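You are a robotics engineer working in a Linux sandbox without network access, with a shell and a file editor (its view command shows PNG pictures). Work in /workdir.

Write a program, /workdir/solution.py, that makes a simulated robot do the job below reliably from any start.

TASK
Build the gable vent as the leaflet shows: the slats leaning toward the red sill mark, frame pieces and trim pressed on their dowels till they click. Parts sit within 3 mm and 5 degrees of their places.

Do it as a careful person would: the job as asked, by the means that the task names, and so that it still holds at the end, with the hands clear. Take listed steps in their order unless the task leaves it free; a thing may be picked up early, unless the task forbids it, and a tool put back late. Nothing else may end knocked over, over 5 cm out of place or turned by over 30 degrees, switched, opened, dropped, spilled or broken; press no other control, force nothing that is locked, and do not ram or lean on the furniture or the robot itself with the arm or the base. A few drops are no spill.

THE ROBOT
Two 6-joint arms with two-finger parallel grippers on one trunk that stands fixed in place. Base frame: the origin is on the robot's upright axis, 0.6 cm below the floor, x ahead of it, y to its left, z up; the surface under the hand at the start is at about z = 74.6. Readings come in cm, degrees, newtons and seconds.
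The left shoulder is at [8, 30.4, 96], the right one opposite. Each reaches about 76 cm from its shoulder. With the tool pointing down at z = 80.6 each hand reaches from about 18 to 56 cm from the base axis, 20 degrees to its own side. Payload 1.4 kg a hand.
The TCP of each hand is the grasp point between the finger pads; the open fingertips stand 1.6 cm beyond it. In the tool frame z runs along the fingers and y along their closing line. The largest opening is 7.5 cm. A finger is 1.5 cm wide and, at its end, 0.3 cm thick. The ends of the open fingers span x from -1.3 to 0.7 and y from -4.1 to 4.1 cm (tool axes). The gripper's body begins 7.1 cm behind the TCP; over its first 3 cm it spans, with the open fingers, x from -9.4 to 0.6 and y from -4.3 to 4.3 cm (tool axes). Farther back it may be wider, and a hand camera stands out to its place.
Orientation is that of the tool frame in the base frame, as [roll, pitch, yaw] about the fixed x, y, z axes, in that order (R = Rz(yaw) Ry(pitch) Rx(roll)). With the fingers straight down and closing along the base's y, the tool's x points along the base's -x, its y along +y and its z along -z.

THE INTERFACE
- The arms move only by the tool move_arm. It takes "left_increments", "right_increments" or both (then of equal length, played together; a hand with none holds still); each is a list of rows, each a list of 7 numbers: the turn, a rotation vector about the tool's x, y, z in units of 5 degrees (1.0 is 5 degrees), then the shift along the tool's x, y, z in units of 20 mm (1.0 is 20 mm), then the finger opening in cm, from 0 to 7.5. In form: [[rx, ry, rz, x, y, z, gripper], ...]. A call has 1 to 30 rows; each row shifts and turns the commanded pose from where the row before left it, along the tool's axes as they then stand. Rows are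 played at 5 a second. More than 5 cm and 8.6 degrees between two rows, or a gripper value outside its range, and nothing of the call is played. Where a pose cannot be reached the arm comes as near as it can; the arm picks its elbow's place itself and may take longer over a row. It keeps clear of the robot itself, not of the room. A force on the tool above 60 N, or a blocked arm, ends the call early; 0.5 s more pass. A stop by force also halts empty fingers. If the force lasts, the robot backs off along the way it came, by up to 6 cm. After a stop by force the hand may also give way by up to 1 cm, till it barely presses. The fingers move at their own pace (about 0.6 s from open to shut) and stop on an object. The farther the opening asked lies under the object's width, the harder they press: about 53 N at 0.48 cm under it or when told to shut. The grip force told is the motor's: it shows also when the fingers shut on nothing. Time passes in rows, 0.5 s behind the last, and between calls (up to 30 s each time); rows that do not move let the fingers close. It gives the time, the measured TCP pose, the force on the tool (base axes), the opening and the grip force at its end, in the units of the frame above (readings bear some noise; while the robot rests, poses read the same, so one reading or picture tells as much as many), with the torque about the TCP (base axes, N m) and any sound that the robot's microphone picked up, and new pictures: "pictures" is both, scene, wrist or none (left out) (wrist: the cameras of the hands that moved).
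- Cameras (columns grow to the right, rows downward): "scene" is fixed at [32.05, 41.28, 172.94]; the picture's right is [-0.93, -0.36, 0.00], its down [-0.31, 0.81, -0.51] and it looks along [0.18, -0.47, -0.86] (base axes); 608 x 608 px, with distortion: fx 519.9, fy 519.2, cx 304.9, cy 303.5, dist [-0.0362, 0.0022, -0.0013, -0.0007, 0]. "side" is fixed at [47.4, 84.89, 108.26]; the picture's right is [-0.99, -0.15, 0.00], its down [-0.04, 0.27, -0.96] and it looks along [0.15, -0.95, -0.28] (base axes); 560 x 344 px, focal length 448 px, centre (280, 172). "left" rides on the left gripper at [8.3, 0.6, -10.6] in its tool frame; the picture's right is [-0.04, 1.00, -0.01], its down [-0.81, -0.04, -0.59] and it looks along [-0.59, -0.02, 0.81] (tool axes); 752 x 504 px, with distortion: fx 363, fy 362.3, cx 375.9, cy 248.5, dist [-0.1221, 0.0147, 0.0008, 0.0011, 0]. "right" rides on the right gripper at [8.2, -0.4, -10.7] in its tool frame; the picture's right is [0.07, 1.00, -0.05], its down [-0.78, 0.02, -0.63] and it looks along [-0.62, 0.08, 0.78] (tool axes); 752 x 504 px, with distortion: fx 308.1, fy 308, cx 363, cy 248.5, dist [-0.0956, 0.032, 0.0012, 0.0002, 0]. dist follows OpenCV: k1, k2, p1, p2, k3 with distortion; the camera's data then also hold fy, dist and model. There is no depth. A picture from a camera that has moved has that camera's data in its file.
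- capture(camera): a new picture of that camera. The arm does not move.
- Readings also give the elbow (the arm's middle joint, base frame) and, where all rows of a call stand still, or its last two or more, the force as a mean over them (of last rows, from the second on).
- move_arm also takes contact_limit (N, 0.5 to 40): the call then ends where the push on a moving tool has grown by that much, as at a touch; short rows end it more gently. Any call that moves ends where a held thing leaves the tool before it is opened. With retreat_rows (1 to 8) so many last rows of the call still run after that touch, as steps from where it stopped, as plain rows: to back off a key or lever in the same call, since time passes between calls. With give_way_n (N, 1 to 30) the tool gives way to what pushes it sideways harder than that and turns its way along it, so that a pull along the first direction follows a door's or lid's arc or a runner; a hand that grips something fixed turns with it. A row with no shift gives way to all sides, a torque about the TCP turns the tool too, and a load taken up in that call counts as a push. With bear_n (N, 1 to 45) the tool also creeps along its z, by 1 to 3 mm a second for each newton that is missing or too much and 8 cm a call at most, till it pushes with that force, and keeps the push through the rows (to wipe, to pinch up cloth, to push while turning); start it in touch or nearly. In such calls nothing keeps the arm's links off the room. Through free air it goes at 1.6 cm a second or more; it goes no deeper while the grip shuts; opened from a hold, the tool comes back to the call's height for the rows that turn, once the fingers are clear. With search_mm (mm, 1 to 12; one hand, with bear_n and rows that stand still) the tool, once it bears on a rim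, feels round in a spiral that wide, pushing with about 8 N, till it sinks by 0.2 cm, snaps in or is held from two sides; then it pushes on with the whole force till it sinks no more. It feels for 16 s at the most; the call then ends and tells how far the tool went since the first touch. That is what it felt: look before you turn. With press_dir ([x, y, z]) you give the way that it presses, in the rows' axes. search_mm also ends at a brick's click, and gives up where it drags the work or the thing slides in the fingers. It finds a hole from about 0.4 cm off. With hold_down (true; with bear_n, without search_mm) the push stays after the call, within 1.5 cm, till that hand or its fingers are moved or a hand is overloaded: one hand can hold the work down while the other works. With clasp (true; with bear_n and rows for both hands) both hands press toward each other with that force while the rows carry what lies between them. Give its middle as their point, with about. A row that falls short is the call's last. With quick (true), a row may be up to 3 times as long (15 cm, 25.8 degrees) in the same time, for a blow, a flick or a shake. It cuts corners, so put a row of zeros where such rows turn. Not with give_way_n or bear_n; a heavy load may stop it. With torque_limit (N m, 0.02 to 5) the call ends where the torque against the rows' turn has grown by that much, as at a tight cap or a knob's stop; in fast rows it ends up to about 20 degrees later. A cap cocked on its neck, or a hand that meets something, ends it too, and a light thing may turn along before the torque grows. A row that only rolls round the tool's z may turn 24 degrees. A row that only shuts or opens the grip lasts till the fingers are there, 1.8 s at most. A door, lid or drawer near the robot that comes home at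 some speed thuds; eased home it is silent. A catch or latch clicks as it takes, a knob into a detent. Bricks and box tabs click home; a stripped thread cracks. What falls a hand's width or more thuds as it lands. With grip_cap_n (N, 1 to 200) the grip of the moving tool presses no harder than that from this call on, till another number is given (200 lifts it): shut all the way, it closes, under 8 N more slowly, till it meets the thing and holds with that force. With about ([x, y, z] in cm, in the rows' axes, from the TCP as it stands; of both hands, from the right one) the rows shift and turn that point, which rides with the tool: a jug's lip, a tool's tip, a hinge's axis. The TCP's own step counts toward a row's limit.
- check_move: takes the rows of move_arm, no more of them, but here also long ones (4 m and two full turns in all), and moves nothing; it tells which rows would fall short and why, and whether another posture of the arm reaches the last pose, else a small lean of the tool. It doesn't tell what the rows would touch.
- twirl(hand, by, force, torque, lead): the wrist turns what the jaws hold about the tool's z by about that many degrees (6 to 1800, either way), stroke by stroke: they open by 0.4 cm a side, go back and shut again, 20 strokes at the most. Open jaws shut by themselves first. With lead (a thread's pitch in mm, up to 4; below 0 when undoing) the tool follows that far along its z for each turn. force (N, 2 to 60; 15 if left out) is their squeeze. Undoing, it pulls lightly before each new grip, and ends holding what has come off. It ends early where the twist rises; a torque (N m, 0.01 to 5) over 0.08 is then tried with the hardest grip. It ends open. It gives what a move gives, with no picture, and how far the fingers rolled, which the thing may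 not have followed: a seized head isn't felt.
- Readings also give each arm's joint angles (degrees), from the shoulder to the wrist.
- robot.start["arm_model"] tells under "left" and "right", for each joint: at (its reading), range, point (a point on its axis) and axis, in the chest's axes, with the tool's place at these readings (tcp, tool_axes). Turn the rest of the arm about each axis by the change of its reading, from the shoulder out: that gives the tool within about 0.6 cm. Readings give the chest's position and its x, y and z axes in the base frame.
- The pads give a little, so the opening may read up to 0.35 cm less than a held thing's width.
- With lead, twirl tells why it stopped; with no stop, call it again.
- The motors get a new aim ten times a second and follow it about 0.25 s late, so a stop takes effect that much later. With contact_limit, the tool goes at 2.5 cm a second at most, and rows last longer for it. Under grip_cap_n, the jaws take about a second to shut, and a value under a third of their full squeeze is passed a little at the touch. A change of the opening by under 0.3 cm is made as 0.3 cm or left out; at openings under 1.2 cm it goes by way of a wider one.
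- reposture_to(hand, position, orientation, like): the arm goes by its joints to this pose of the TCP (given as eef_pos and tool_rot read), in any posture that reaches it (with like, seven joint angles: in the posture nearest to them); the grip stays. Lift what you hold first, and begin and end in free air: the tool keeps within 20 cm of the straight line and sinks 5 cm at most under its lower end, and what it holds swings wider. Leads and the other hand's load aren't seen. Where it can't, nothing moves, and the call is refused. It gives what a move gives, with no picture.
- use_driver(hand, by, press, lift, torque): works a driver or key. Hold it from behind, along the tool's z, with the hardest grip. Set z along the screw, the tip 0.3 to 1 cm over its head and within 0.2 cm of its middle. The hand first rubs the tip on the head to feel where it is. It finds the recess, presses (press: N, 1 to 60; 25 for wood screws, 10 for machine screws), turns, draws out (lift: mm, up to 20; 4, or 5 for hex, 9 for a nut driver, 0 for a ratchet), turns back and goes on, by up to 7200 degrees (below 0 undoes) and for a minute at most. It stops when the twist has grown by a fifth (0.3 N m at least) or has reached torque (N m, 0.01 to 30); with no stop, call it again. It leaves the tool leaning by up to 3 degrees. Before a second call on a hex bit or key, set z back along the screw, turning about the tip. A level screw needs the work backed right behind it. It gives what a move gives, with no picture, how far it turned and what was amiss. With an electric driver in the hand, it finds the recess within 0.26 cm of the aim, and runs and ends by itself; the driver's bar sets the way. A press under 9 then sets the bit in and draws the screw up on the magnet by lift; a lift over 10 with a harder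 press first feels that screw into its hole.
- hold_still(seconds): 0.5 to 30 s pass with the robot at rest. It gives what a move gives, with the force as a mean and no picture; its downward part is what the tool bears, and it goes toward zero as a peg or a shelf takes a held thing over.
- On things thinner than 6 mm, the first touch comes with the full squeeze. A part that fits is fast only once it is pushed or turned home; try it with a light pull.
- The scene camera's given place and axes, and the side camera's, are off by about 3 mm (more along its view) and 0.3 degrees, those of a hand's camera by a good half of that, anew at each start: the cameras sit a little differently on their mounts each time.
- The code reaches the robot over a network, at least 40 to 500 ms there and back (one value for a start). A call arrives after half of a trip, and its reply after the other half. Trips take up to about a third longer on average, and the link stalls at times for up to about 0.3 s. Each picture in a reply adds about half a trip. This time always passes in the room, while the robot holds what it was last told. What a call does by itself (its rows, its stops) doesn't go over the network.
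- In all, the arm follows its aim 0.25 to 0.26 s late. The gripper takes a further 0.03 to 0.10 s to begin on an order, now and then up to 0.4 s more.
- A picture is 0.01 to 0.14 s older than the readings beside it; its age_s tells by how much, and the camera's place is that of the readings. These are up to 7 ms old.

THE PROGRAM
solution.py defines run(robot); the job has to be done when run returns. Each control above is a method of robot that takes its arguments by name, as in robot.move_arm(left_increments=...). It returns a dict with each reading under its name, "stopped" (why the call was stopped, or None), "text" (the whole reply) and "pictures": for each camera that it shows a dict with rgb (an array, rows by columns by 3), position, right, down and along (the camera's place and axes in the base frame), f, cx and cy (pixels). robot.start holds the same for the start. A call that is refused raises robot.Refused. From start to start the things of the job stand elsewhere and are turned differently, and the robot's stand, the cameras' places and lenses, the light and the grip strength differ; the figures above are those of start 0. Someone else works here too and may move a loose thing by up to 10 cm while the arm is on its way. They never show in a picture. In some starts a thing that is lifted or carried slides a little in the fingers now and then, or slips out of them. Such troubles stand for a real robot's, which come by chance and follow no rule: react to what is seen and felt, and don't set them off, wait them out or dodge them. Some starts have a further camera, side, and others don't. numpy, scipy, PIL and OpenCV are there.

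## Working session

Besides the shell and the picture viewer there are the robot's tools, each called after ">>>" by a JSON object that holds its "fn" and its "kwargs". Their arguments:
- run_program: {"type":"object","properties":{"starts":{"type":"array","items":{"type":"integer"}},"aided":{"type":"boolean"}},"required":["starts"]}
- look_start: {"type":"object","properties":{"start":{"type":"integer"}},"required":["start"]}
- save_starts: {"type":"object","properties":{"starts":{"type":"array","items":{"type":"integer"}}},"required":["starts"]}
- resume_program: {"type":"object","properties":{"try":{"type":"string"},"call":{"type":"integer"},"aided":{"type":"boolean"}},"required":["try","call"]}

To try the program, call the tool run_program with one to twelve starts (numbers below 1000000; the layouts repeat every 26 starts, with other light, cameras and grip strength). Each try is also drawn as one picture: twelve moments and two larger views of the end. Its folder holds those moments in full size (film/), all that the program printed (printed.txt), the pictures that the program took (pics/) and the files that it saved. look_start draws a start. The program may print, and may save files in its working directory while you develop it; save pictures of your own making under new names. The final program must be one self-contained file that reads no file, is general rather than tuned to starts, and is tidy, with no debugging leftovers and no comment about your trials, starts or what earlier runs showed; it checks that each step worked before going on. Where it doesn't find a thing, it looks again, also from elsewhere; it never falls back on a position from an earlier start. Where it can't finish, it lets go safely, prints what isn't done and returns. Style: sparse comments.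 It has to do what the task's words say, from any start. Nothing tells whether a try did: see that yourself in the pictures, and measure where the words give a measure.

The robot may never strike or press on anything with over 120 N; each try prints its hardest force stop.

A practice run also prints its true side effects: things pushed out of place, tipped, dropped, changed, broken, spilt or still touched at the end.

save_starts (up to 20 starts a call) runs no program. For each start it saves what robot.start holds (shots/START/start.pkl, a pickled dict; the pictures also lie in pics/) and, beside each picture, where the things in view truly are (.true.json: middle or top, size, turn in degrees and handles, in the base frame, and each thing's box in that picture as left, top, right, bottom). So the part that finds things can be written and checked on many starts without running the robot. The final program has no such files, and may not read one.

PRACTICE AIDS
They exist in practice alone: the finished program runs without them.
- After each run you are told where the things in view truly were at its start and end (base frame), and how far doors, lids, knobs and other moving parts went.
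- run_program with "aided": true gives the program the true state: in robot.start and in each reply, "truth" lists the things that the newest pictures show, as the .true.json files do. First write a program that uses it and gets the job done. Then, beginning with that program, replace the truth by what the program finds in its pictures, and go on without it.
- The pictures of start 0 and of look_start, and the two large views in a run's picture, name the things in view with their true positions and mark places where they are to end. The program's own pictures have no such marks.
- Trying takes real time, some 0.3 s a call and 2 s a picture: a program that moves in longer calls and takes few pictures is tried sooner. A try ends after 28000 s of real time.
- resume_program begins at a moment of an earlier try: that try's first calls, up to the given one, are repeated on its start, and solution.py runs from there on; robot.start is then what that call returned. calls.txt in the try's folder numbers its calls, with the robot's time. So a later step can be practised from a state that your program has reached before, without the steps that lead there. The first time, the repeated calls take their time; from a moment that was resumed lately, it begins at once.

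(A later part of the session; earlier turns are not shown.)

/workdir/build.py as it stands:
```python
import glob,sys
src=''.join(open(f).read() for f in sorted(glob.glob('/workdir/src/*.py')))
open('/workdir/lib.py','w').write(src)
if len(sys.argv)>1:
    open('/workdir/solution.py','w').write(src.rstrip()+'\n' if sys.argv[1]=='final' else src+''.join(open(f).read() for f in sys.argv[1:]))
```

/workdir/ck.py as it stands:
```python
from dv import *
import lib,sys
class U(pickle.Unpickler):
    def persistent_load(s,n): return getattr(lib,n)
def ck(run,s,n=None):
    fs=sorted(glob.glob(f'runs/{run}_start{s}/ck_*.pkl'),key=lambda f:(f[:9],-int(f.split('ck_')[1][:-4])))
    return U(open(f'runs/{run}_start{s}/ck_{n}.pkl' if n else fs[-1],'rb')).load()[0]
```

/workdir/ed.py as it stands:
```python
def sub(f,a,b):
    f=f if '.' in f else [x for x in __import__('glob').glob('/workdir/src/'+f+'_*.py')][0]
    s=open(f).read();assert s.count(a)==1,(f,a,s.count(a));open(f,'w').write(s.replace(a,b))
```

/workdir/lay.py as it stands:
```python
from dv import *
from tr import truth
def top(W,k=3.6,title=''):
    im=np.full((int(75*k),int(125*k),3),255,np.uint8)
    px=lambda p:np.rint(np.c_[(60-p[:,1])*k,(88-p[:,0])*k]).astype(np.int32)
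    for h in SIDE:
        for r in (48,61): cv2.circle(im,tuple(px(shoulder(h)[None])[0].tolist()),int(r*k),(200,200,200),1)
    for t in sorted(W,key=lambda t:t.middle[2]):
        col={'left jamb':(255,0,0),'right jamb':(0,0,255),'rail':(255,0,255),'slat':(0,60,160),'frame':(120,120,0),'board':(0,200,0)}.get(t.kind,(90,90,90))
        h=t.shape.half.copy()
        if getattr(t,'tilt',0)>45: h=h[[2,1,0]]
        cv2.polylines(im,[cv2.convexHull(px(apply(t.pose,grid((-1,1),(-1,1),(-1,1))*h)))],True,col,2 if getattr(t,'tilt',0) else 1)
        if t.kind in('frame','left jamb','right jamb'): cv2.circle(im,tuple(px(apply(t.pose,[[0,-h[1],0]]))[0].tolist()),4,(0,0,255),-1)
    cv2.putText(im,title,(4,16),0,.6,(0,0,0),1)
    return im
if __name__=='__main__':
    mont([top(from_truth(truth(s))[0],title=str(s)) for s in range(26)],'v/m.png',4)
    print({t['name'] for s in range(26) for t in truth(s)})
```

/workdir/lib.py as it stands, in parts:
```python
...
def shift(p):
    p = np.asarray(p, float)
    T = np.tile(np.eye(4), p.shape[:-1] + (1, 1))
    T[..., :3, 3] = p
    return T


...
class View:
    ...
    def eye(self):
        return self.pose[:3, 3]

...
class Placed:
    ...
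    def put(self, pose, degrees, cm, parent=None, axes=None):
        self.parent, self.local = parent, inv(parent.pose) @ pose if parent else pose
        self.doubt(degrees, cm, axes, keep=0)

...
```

View /workdir/v/m.png

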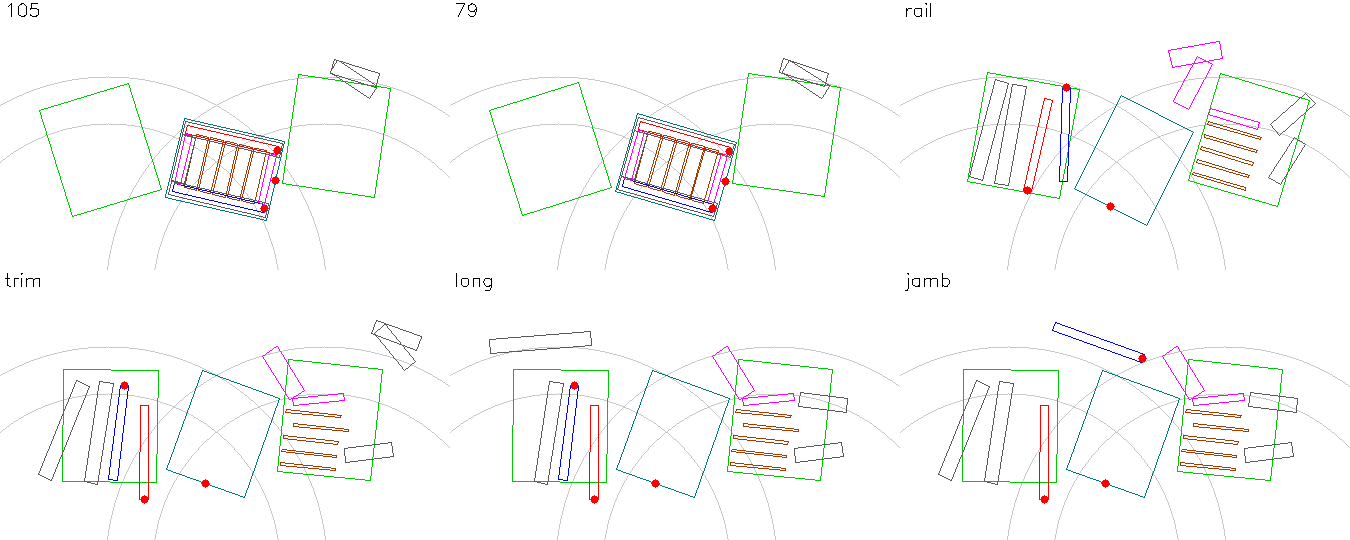

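```bash
cd /workdir && cat > /tmp/e.py <<'E'
from ed import sub
sub('j','''        part.put(shift(0.8 * stroke) @ part.pose, (0.5, 0.5, 8), (1, 1, 0.1), axes=np.eye(4))
''','')
E
python3 - < /tmp/e.py; python3 build.py; ./pv 039 130 4 0.62 372 373 376 396 404 405 412 457 464 465 543 544 564 572 573 577 578 581 592 600
```

```text
20 (1885, 1864, 3)
```

View /workdir/v/m.png

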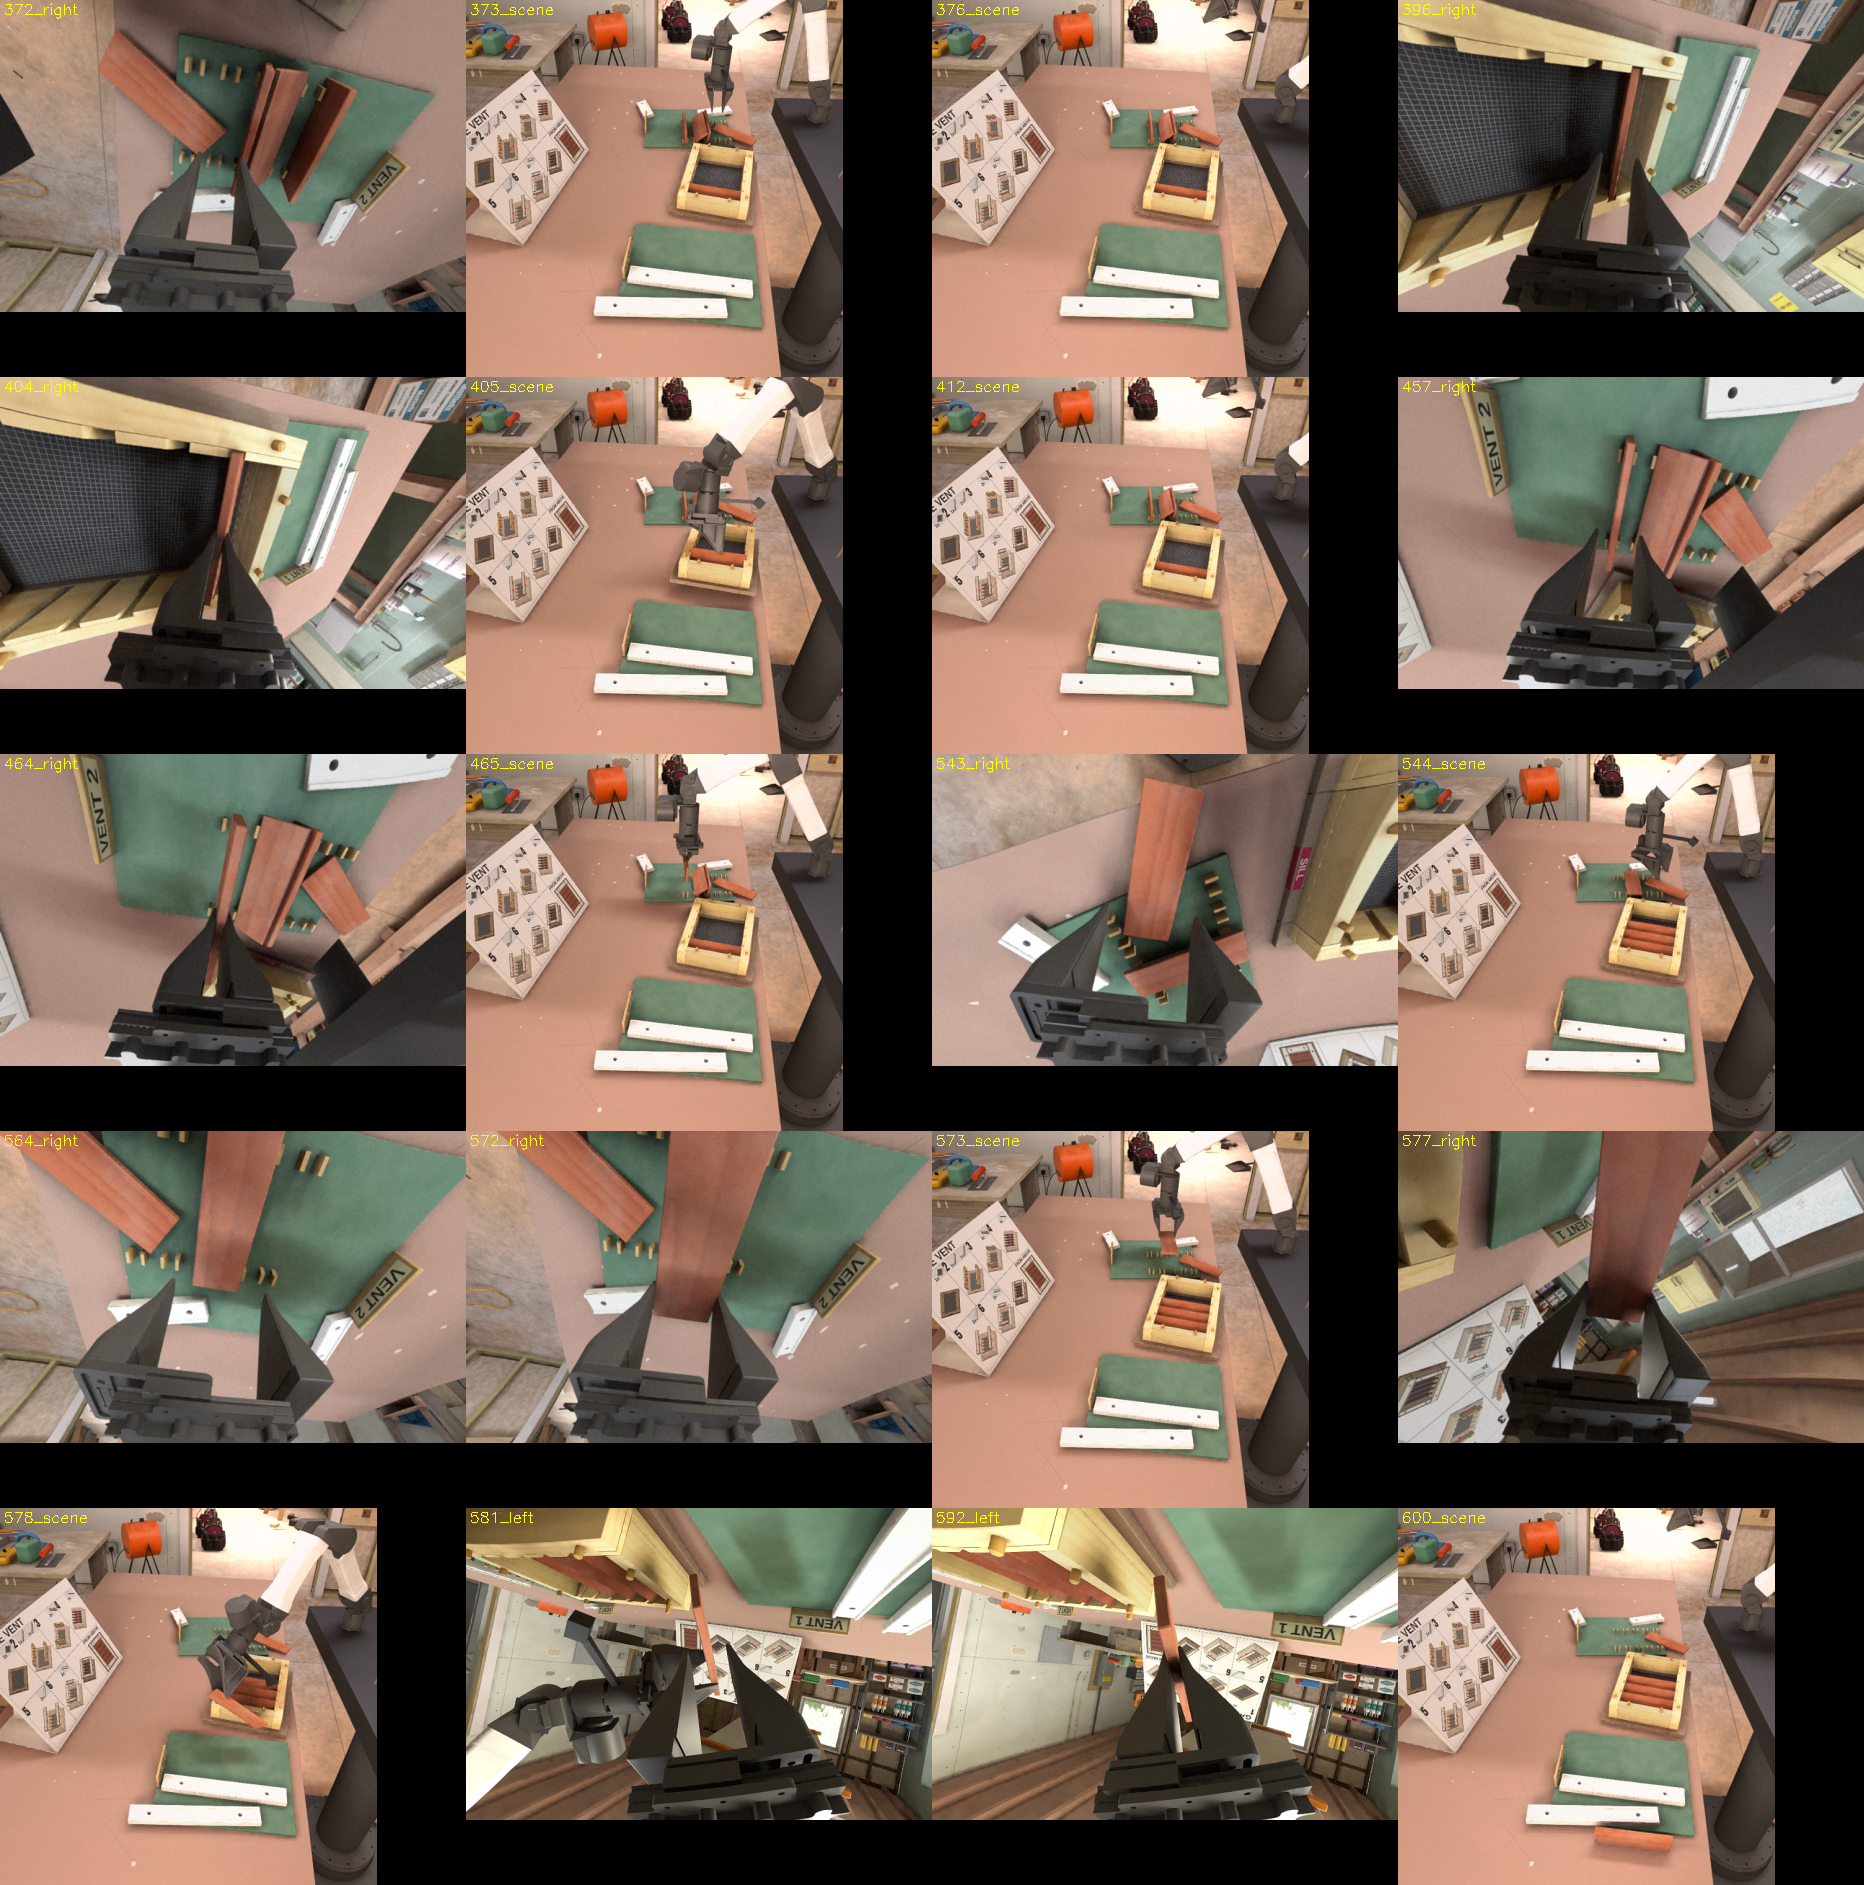

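```bash
cd /workdir && wc -l src/*.py && cat src/f_finding.py
```

```text
   174 src/a_geometry.py
   188 src/b_shapes.py
   262 src/c_vision.py
   238 src/d_arm.py
   204 src/e_world.py
   230 src/f_finding.py
   538 src/g_plan.py
   133 src/h_motion.py
   117 src/i_survey.py
   421 src/j_job.py
  2505 total
# ---------------------------------------------------------------- finding what has no place yet

WORK_AREA = np.array([(15, -75), (81, 75)])
BEARINGS = 24
FLAT = ("frame", "board")
HALF_TURNS = np.array([np.eye(4), *(turn(axis, 180) for axis in "zxy")])


class Clues:
    """A picture's straight edges, and coarse maps of where an edge has a material on one side."""

    def __init__(self, view):
        self.view, self.material, self.layers, self.unexplained = view, None, None, np.ones_like(view.blocked)
        colour = view.rgb * view.gain @ OPPONENT.T
        colour = np.dstack([np.sqrt(colour[..., 0]) * 16, 128 + colour[..., 1:] * 4e4 / view.light[..., None]])
        finder = cv2.createLineSegmentDetector(cv2.LSD_REFINE_STD, 0.6)
        found = [finder.detect(layer)[0] for layer in cv2.split(np.clip(colour, 0, 255).astype(np.uint8))]
        ends = np.vstack([np.zeros((0, 2, 2)), *(f.reshape(-1, 2, 2) for f in found if f is not None)])
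        self.ends = ends[(norm(ends[:, 1] - ends[:, 0]) > 22) & view.free(ends.mean(1))]
        a = np.radians(np.arange(BEARINGS) * 360 / BEARINGS)
        self.ways, self.edges = np.c_[np.cos(a), np.sin(a)].astype(np.float32), []
        gx, gy = (cv2.resize(np.float32(g), None, fx=0.5, fy=0.5, interpolation=cv2.INTER_AREA) for g in view.slopes)
        xx, xy, yy = ((u * v).sum(-1) for u, v in ((gx, gx), (gx, gy), (gy, gy)))
        for c, s in self.ways[:BEARINGS // 2]:
            across = abs(c * c * xx + 2 * c * s * xy + s * s * yy)
            clear = np.maximum(np.sqrt(across) - 2.5 * np.sqrt(abs(xx + yy - across)) - 1.2 * view.grain, 0)
            self.edges.append(np.uint8(255 * clear / (clear + 0.01 * view.light[::2, ::2])))

    def map(self, material):
        if material != self.material:
            like, layers = np.float32(likeness(material, np.float32(self.view.rgb * self.view.gain))), []
            for way, edges in zip(self.ways, 2 * self.edges):
                inner, outer = (cv2.warpAffine(like, np.c_[2 * np.eye(2), 0.5 + step * way], edges.shape[::-1],
                                               flags=cv2.WARP_INVERSE_MAP | cv2.INTER_LINEAR) for step in (2.5, -4))
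                # Lines that are printed on the leaflet have white on both sides.
                layer = cv2.dilate(np.uint8(edges * inner * (1 - 0.7 * outer * (material == "white"))), np.ones((3, 3)))
                layers.append(cv2.blur(layer, (3, 3)))
            self.material, self.layers = material, np.array(layers)
        return self.layers

    def explain(self, things):
        self.unexplained[:] = 1
        for thing in things:
            for uv in self.view.project(outline(self.view, thing, [t for t in things if t is not thing], 2)[0]):
                cv2.circle(self.unexplained, np.rint(uv).astype(int).tolist(), 3, 0, -1)

    def support(self, material, uv, inward):
        u, v = np.moveaxis(np.clip(uv, 0, self.view.size - 1).astype(int), -1, 0)
        bearing = np.rint(heading(inward) * BEARINGS / 360).astype(int) % BEARINGS
        return self.map(material)[bearing, v // 2, u // 2] * self.unexplained[v, u] / 255

    def rays(self, material):
        """Rays to both ends of the edges that no known thing explains; seen from above, the material is on their right."""
        view, ends = self.view, np.vstack([self.ends, self.ends[:, ::-1]])
        run = ends[:, 1] - ends[:, 0]
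        spots = ends[:, :1] + np.linspace(0.1, 0.9, 9)[:, None] * run[:, None]
        like = view.likeness(material, spots + 2.5 * unit(run[:, None, ::-1] * (-1, 1))).mean(1)
        return view.rays(ends[(like > 0.5) & (lookup(self.unexplained, spots).mean(1) > 0.4)])


def at_height(view, rays, height):
    return view.eye + rays * ((height - view.eye[2]) / np.minimum(rays[..., 2], -0.05))[..., None]


def along_edges(ends, length, step):
    """Poses with y along each edge, at every place where a longer edge of this length could have its middle."""
    run, middle = ends[:, 1] - ends[:, 0], ends.mean(1)
    inside = ((middle[:, :2] > WORK_AREA[0]) & (middle[:, :2] < WORK_AREA[1])).all(1)
    shifts = np.arange(-30, 31) * step
    i, k = np.nonzero((inside & (norm(run) > length / 4))[:, None] & (abs(shifts) < (length - norm(run)[:, None]) / 2 + step))
    poses, y = shift(middle[i] + unit(run[i]) * shifts[k, None]), unit(run[i])
    x = unit(np.cross(y, Z))
    poses[:, :3, :3] = np.stack([x, y, np.cross(x, y)], -1)
    return poses


class Finder:
    def __init__(self, world, views):
        self.world, self.views, self.clues = world, views, [Clues(view) for view in views]

    def level_guesses(self, material, half, heights, attitudes):
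        poses = []
        for clues in self.clues:
            rays = clues.rays(material)
            for attitude, height in itertools.product(attitudes, heights):
                w, l, h = abs(attitude[:3, :3] @ half)
                edges = along_edges(at_height(clues.view, rays, self.world.table + height + 2 * h), 2 * l, 0.6)
                poses.append(edges @ shift((w, 0, -h)) @ attitude)
        return np.concatenate(poses)

    def slanted_guesses(self, material, half):
        heights = self.world.table + grid(*[np.arange(0, 12, 0.4)] * 2)
        lines, merits = [], []

        def merit_of(ends):
            run, merit, seen = ends[:, :, 1] - ends[:, :, 0], 0, 0.5
            for other in (c for c in self.clues if c is not clues):
                uv = other.view.project(ends[:, :, :1] + np.linspace(0.1, 0.9, 5)[:, None] * run[:, :, None])
                side, free = (uv[:, :, -1:] - uv[:, :, :1])[..., ::-1] * (-1, 1), other.view.free(uv)
                merit = merit + np.maximum(*((other.support(material, uv, k * side) * free).mean(-1) for k in (-1, 1)))
                seen = seen + free.mean(-1)
            return merit / seen * np.sqrt(norm(run)) * (norm(run) < 2 * half[1] + 0.5) * (abs(unit(run)[..., 2]) < 0.75)

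        for clues in self.clues:
            ends = at_height(clues.view, clues.rays(material)[:, None], heights)
            merit = in_batches(merit_of, ends, 20)
            best = np.argsort(-merit, 1)[:, :3]
            lines += list(np.take_along_axis(ends, best[..., None, None], 1).reshape(-1, 2, 3))
            merits += list(np.take_along_axis(merit, best, 1).ravel())
        edges = along_edges(np.reshape(lines, (-1, 2, 3))[np.argsort(merits)[-150:]], 2 * half[1], 0.8)
        rolls = turn("y", np.arange(0, 360, 15))[:, None] @ shift(half * [(1, 0, -1), (-1, 0, -1)])
        poses = (edges[:, None] @ rolls.reshape(-1, 4, 4)).reshape(-1, 4, 4)
        return poses[poses[:, 2, 3] - abs(poses[:, 2, :3]) @ half > self.world.table - 0.5][-80000:]

    def rank(self, material, half, poses, things):
        """Orders poses of a box by how well the pictures bear it out."""
        def colour_match(some):
            core, like, seen = apply(some, grid((-0.6, 0.6), (-0.85, -0.3, 0.3, 0.85), [0]) * half), 0, 0.3
            for view in self.views:
                uv = view.project(core)
                like, seen = like + (view.likeness(material, uv) * view.free(uv)).mean(1), seen + view.free(uv).mean(1)
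            for thing in things:
                like = like * (box_distance(apply(inv(thing.pose), core), thing.shape.boxes[:1]).min(1) > -0.1)
            return like / seen

        def edge_match(some):
            met, total = 0, 60
            for clues, k, (s, t) in itertools.product(self.clues, range(3), grid((-1, 1), (-1, 1))):
                view, (along, u, v) = clues.view, np.roll(np.eye(3), -k, 0) * [[1], [s], [t]]
                count = int(half[k] / 1.2) + 1
                spots = (u + v + (np.arange(count)[:, None] * 2 + 1 - count) / count * along) * half
                uv = view.project(apply(some, np.vstack([spots, (u + v - along) * half, (u + v + along) * half, 0 * Z])))
                run = uv[:, -2] - uv[:, -3]
                inward = run[:, ::-1] * (-1, 1)
                inward *= np.sign((inward * (uv[:, -1] - uv[:, 0])).sum(1, keepdims=True))
                eye = apply(inv(some), view.eye[None])[:, 0] - spots[0]
                weight = (np.maximum(eye @ u, eye @ v) > 0) * np.minimum(norm(run), 300) ** 0.7 / count
                weight = view.free(uv[:, :-3]) * weight[:, None]
                met = met + (weight * clues.support(material, uv[:, :-3], inward[:, None])).sum(1)
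                total = total + weight.sum(1)
            return met / total

        like = in_batches(colour_match, poses, 5000)
        index = np.argsort(-like)[:min((like > 0.2).sum(), 40000)]
        return poses[index[np.argsort(-in_batches(edge_match, poses[index], 5000) * np.sqrt(like[index]))]]

    def guesses(self, kind, slanted):
        """Distinct likely poses, the best first."""
        world, shape = self.world, self.world.shapes[kind]
        material, half, top, things = shape.material, shape.half, 0, [b.at(b.pose) for b in world.known()]
        for clues in self.clues:
            clues.explain(things)
        if kind == "frame":
            material, half, top = "screen", np.array([*WINDOW, 0.01]) * world.size, shape.half[2]
        if kind in FLAT:
            poses = self.level_guesses(material, half, [2 * top], turn("z", (0, 90)))
        elif slanted:
            poses = self.slanted_guesses(material, half)
        else:
            poses = self.level_guesses(material, half, (0, 2 * BOARD[2] * world.size), turn("y", (0, 90)))
        poses = self.rank(material, half, poses, things) @ shift(-top * Z)
        for distance in [0.9] * 3 + [6] * 7:
            if len(poses):
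                yield poses[0]
                off = abs(apply(inv(poses[0]) @ poses, CORNERS * half)) - half
                poses = poses[abs(off).max((1, 2)) > distance]

    def judge(self, thing, looseness, **options):
        """Fits a guess; gives the evidence for it, its grade from 0 to 1, and the thing."""
        world, others = self.world, [b.at(b.pose) for b in self.world.known()]
        size_error = 0.6 * norm(world.belief.root(world.rows[:1])[0])
        errors = (0.05, 0.05, 1.5, 0.4, 0.4, 0.03, size_error) if thing.kind in FLAT else (2, 2, 1.5, 0.3, 0.3, 0.25)
        fit = Fit(self.views, [thing], others, looseness * np.diag(errors), **options)
        thing, grade = Thing(thing.kind, thing.shape.scaled(1 + fit.growth), fit.pose), fit.quality
        for material, points, enough in thing.shape.patches:
            points = apply(thing.pose, points * thing.shape.half)
            like = np.concatenate([v.likeness(material, v.project(points))[v.sees(points, others)] for v in self.views])
            grade *= min((like.sum() + enough) / (len(like) + 1.5) / enough, 1)
        inner = apply(thing.pose, np.vstack([thing.shape.hull * (k, 0.95, k) for k in (1, 0.3)]))
        overlap = -world.clearance(inner[None], 0, others)[0, 1:].min(initial=inner[:, 2].min() - world.table)
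        grade *= ramp(overlap, 0.75, 0.25)
        return (grade - 0.3) * fit.count, grade, thing

    def best_way_round(self, kinds, thing):
        options, upright = [], 0.3 if self.world.edge is None else 0.08  # parts are laid out upright, but fall any way
        for kind in kinds:
            shape = thing.shape if kind == thing.kind else self.world.shapes[kind]
            for pose in thing.pose @ (HALF_TURNS[:2] if kind in FLAT else HALF_TURNS[::len(shape.flips)]):
                evidence, grade, turned = self.judge(Thing(kind, shape, pose), 0.6, draws=400, spacing=4)
                options.append((evidence + upright * abs(evidence) * pose[2, 2], grade, turned))
        return max(options, key=lambda o: o[0])[1:]

    def find(self, kinds, least, slanted=False):
        """Gives places to the missing bodies of these kinds, which share one outline; tells whether it found any."""
        world, found = self.world, False
        while missing := [b for b in world.bodies if b.kind in kinds and b.local is None]:
            poses = [p for odd in {False, slanted} for p in self.guesses(kinds[0], odd)]
            if world.edge is not None and world.frame.local is not None:
                poses += [world.seat_pose(seat) for seat in leaflet() if seat.kind in kinds]
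            options = [self.judge(missing[0].at(pose), 1, draws=600, spacing=9) for pose in poses]
            options = sorted(options, key=lambda o: -o[1] * np.sqrt(max(o[0], 1)))[:2]
            options = [self.best_way_round({b.kind for b in missing}, thing) for _, _, thing in options]
            grade, thing = max(options, key=lambda o: o[0], default=(0, None))
            if grade < least:
                break
            body, found = next(b for b in missing if b.kind == thing.kind), True
            world.correct((world.size * (thing.shape.half[1] / body.shape.half[1] - 1), 0))
            body.put(max(thing.pose @ body.shape.flips, key=lambda T: T[2, 2]), 1, 0.7 if len(self.views) == 1 else 0.15)
            body.right_way_up = max(body.pose[2, 2], 0)
            if body.kind in FLAT:
                world.lay_flat(body)
        return found

    def table_edge(self):
        """The table's near edge: its inward normal and its distance from the robot."""
        angle, distance = grid(np.radians(np.arange(-25, 25, 0.3)), np.arange(12, 42, 0.3)).T
        lines = np.c_[np.cos(angle), np.sin(angle), distance]
        inland = np.min([lines @ (*b.middle[:2], -1) for b in self.world.known(*self.world.parts)], 0)
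        lines = lines[inland >= min(10, inland.max())]
        normals = lines[:, None] * (1, 1, 0)
        points = normals * lines[:, None, 2:] + np.cross(Z, normals) * np.arange(-60, 61, 4)[:, None] + self.world.table * Z
        met, total = 0, 15
        for clues in self.clues:
            uv = clues.view.project(points)
            free = clues.view.free(uv)
            met = met + (clues.support("any", uv, np.gradient(uv, axis=1)[..., ::-1] * (-1, 1)) * free).sum(1)
            total = total + free.sum(1)
        return lines[np.argmax(met / total)]
```

```bash
cd /workdir && cat src/i_survey.py
```

```text
# ---------------------------------------------------------------- keeping track of the things

SLANTS = unit(np.array([(-1, 0, 1.5), (0, 1, 1.5), (0, -1, 1.5), (1, 0, 1.5)]))
SEEN = 0.43
SEARCHES = [(["frame"], 0.5), (["board"], 0.3), (["left jamb", "right jamb"], 0.56), (["slat"], 0.56), (["long trim"], 0.56),
            (["rail"], 0.56), (["short trim"], 0.56)]


def evidence(bodies, views):
    return sum((view.met.get(body, 0) for view in views for body in bodies), np.zeros((2, 2)))


def gone(bodies, views):
    met = evidence(bodies, views)
    return met[0, 1] > 25 and agreement(met) < SEEN


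class Surveyor(Rig):
    surveyed = False

    def tour(self, points, count):
        """Pictures of points from all sides, so many by each free hand."""
        normals, points = np.tile(SLANTS, (len(points), 1)), np.repeat(points, len(SLANTS), 0)
        views, seen, free = [], np.zeros(len(points)), [arm for arm in self.arms.values() if not arm.held]
        for arm in free:
            own = points[:, 1] * SIDE[arm.side] > (points[:, 1] * SIDE[arm.side]).max() - 130 / len(free)
            for _ in range(count):
                seen[own] = self.watch(arm, points[own], normals[own], 15, seen[own])
                views += self.look(arm.side)
            self.park(arm)
        return views

    def find_frame(self):
        world = self.world
        for attempt in range(6):
            for view in self.tour(self.table_points(), 1) if attempt > 3 else self.look("scene"):
                Finder(world, [view]).find(["frame"], 0.42)
            if world.frame.local is not None:
                return
            for arm in self.arms.values():
                self.travel(arm, arm.rest + (RANDOM.uniform(-35, 35), 0, 0, 0, 0, 0))
        raise Mishap("the frame is nowhere to be seen")

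    def table_points(self):
        return grid(range(26, 75, 8), range(-64, 65, 8), [self.world.table + 2])

    def mistrust(self, place):
        """Allows that the loose things round a place have been nudged."""
        for body in self.world.known(self.world.frame):
            if body.parent is None and norm((body.middle - place)[:2]) < 45:
                body.doubt((0, 0, 2), (0.7, 0.7, 0), np.eye(4))

    def survey(self, near=None):
        """Looks round a place, and over the whole table if that isn't enough, for all that has no place or has left it."""
        world, views = self.world, []
        self.park()
        if world.frame.local is None:
            self.find_frame()
            views += self.look("scene") + self.tour(apply(world.frame.pose, world.frame.shape.dowels * 1.3), 1)
            world.balance_colours(views)
        else:
            views += self.look("scene")
        if near is not None:
            self.mistrust(near)
            views += self.tour(near * (1, 1, 0) + grid((-10, 0, 10), (-10, 0, 10), [world.table + 2]), 2)
            self.take_stock(views)
        for again in (False, True):
            if near is None and not again or any(body.local is None for body in (world.frame, *world.parts)):
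                self.take_stock(views[:3] + self.tour(self.table_points(), 4))
        self.surveyed = True

    def trace_on_table(self, base, views):
        moves = grid(*[range(-12, 13, 4)] * 2, range(-30, 31, 15))
        starts = shift(moves * (1, 1, 0)) @ base.pose @ turn("z", moves[:, 2])
        return self.world.trace(views, base, starts, 0.52, (0.1, 0.1, 5), (1.5, 1.5, 0.1))

    def take_stock(self, views):
        world, frame = self.world, self.world.frame
        world.balance_colours(views)
        if frame.local is not None and len(world.stack(frame)) > 1 and gone(world.stack(frame), views):
            if not any(self.trace_on_table(frame, [view]) for view in views[:4]):
                raise Mishap("the vent isn't where it was")
        for body in world.known():
            loose = not body.fixed and not isinstance(body.parent, Arm) and len(world.stack(body)) == 1
            double = any(other.kind == body.kind and norm(other.middle - body.middle) < 0.6 for other in world.known(body))
            if loose and (double or gone([body], views)):
                body.forget()
        finder = Finder(world, views)
        world.study(views)
        for slanted in (False, True):
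            for kinds, least in SEARCHES:
                if finder.find(kinds, least - 0.08 * slanted, slanted):
                    world.study(views)
        for body in world.known():
            world.set_right(views, body)
        if frame.local is None:
            raise Mishap("the frame is nowhere to be seen")
        world.set_sill(views)
        if world.edge is None:
            world.edge = finder.table_edge()
        world.farthest = max(world.farthest, *(apply(b.pose, b.shape.hull)[:, 0].max() + 2 for b in world.known()))

    def confirm(self, body, *cameras):
        views = self.look(*cameras, focus=body)
        grade = agreement(evidence([body], views))
        if isinstance(body.parent, Arm) and grade < SEEN + 0.08:
            hand, slips = body.parent.pose, grid((-3, -1.5, 0, 1.5, 3), range(-45, 46, 15), (0, 1.2))
            starts = hand @ shift(slips * Z) @ turn("y", slips[:, 1]) @ body.local @ shift(slips[:, :1] * Y)
            if self.world.trace(views, body, starts, max(grade + 0.14, SEEN + 0.04), (1.5, 6, 1.5), (0.6, 0.15, 0.6), hand):
                views = self.look(*cameras, focus=body)
        if agreement(evidence([body], views)) < SEEN:
            raise Mishap(f"the {body.kind} isn't where it should be", body.middle)
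        if self.world.set_right(views, body):
            raise Mishap(f"the {body.kind} is the other way up", body.middle)
        return views
```

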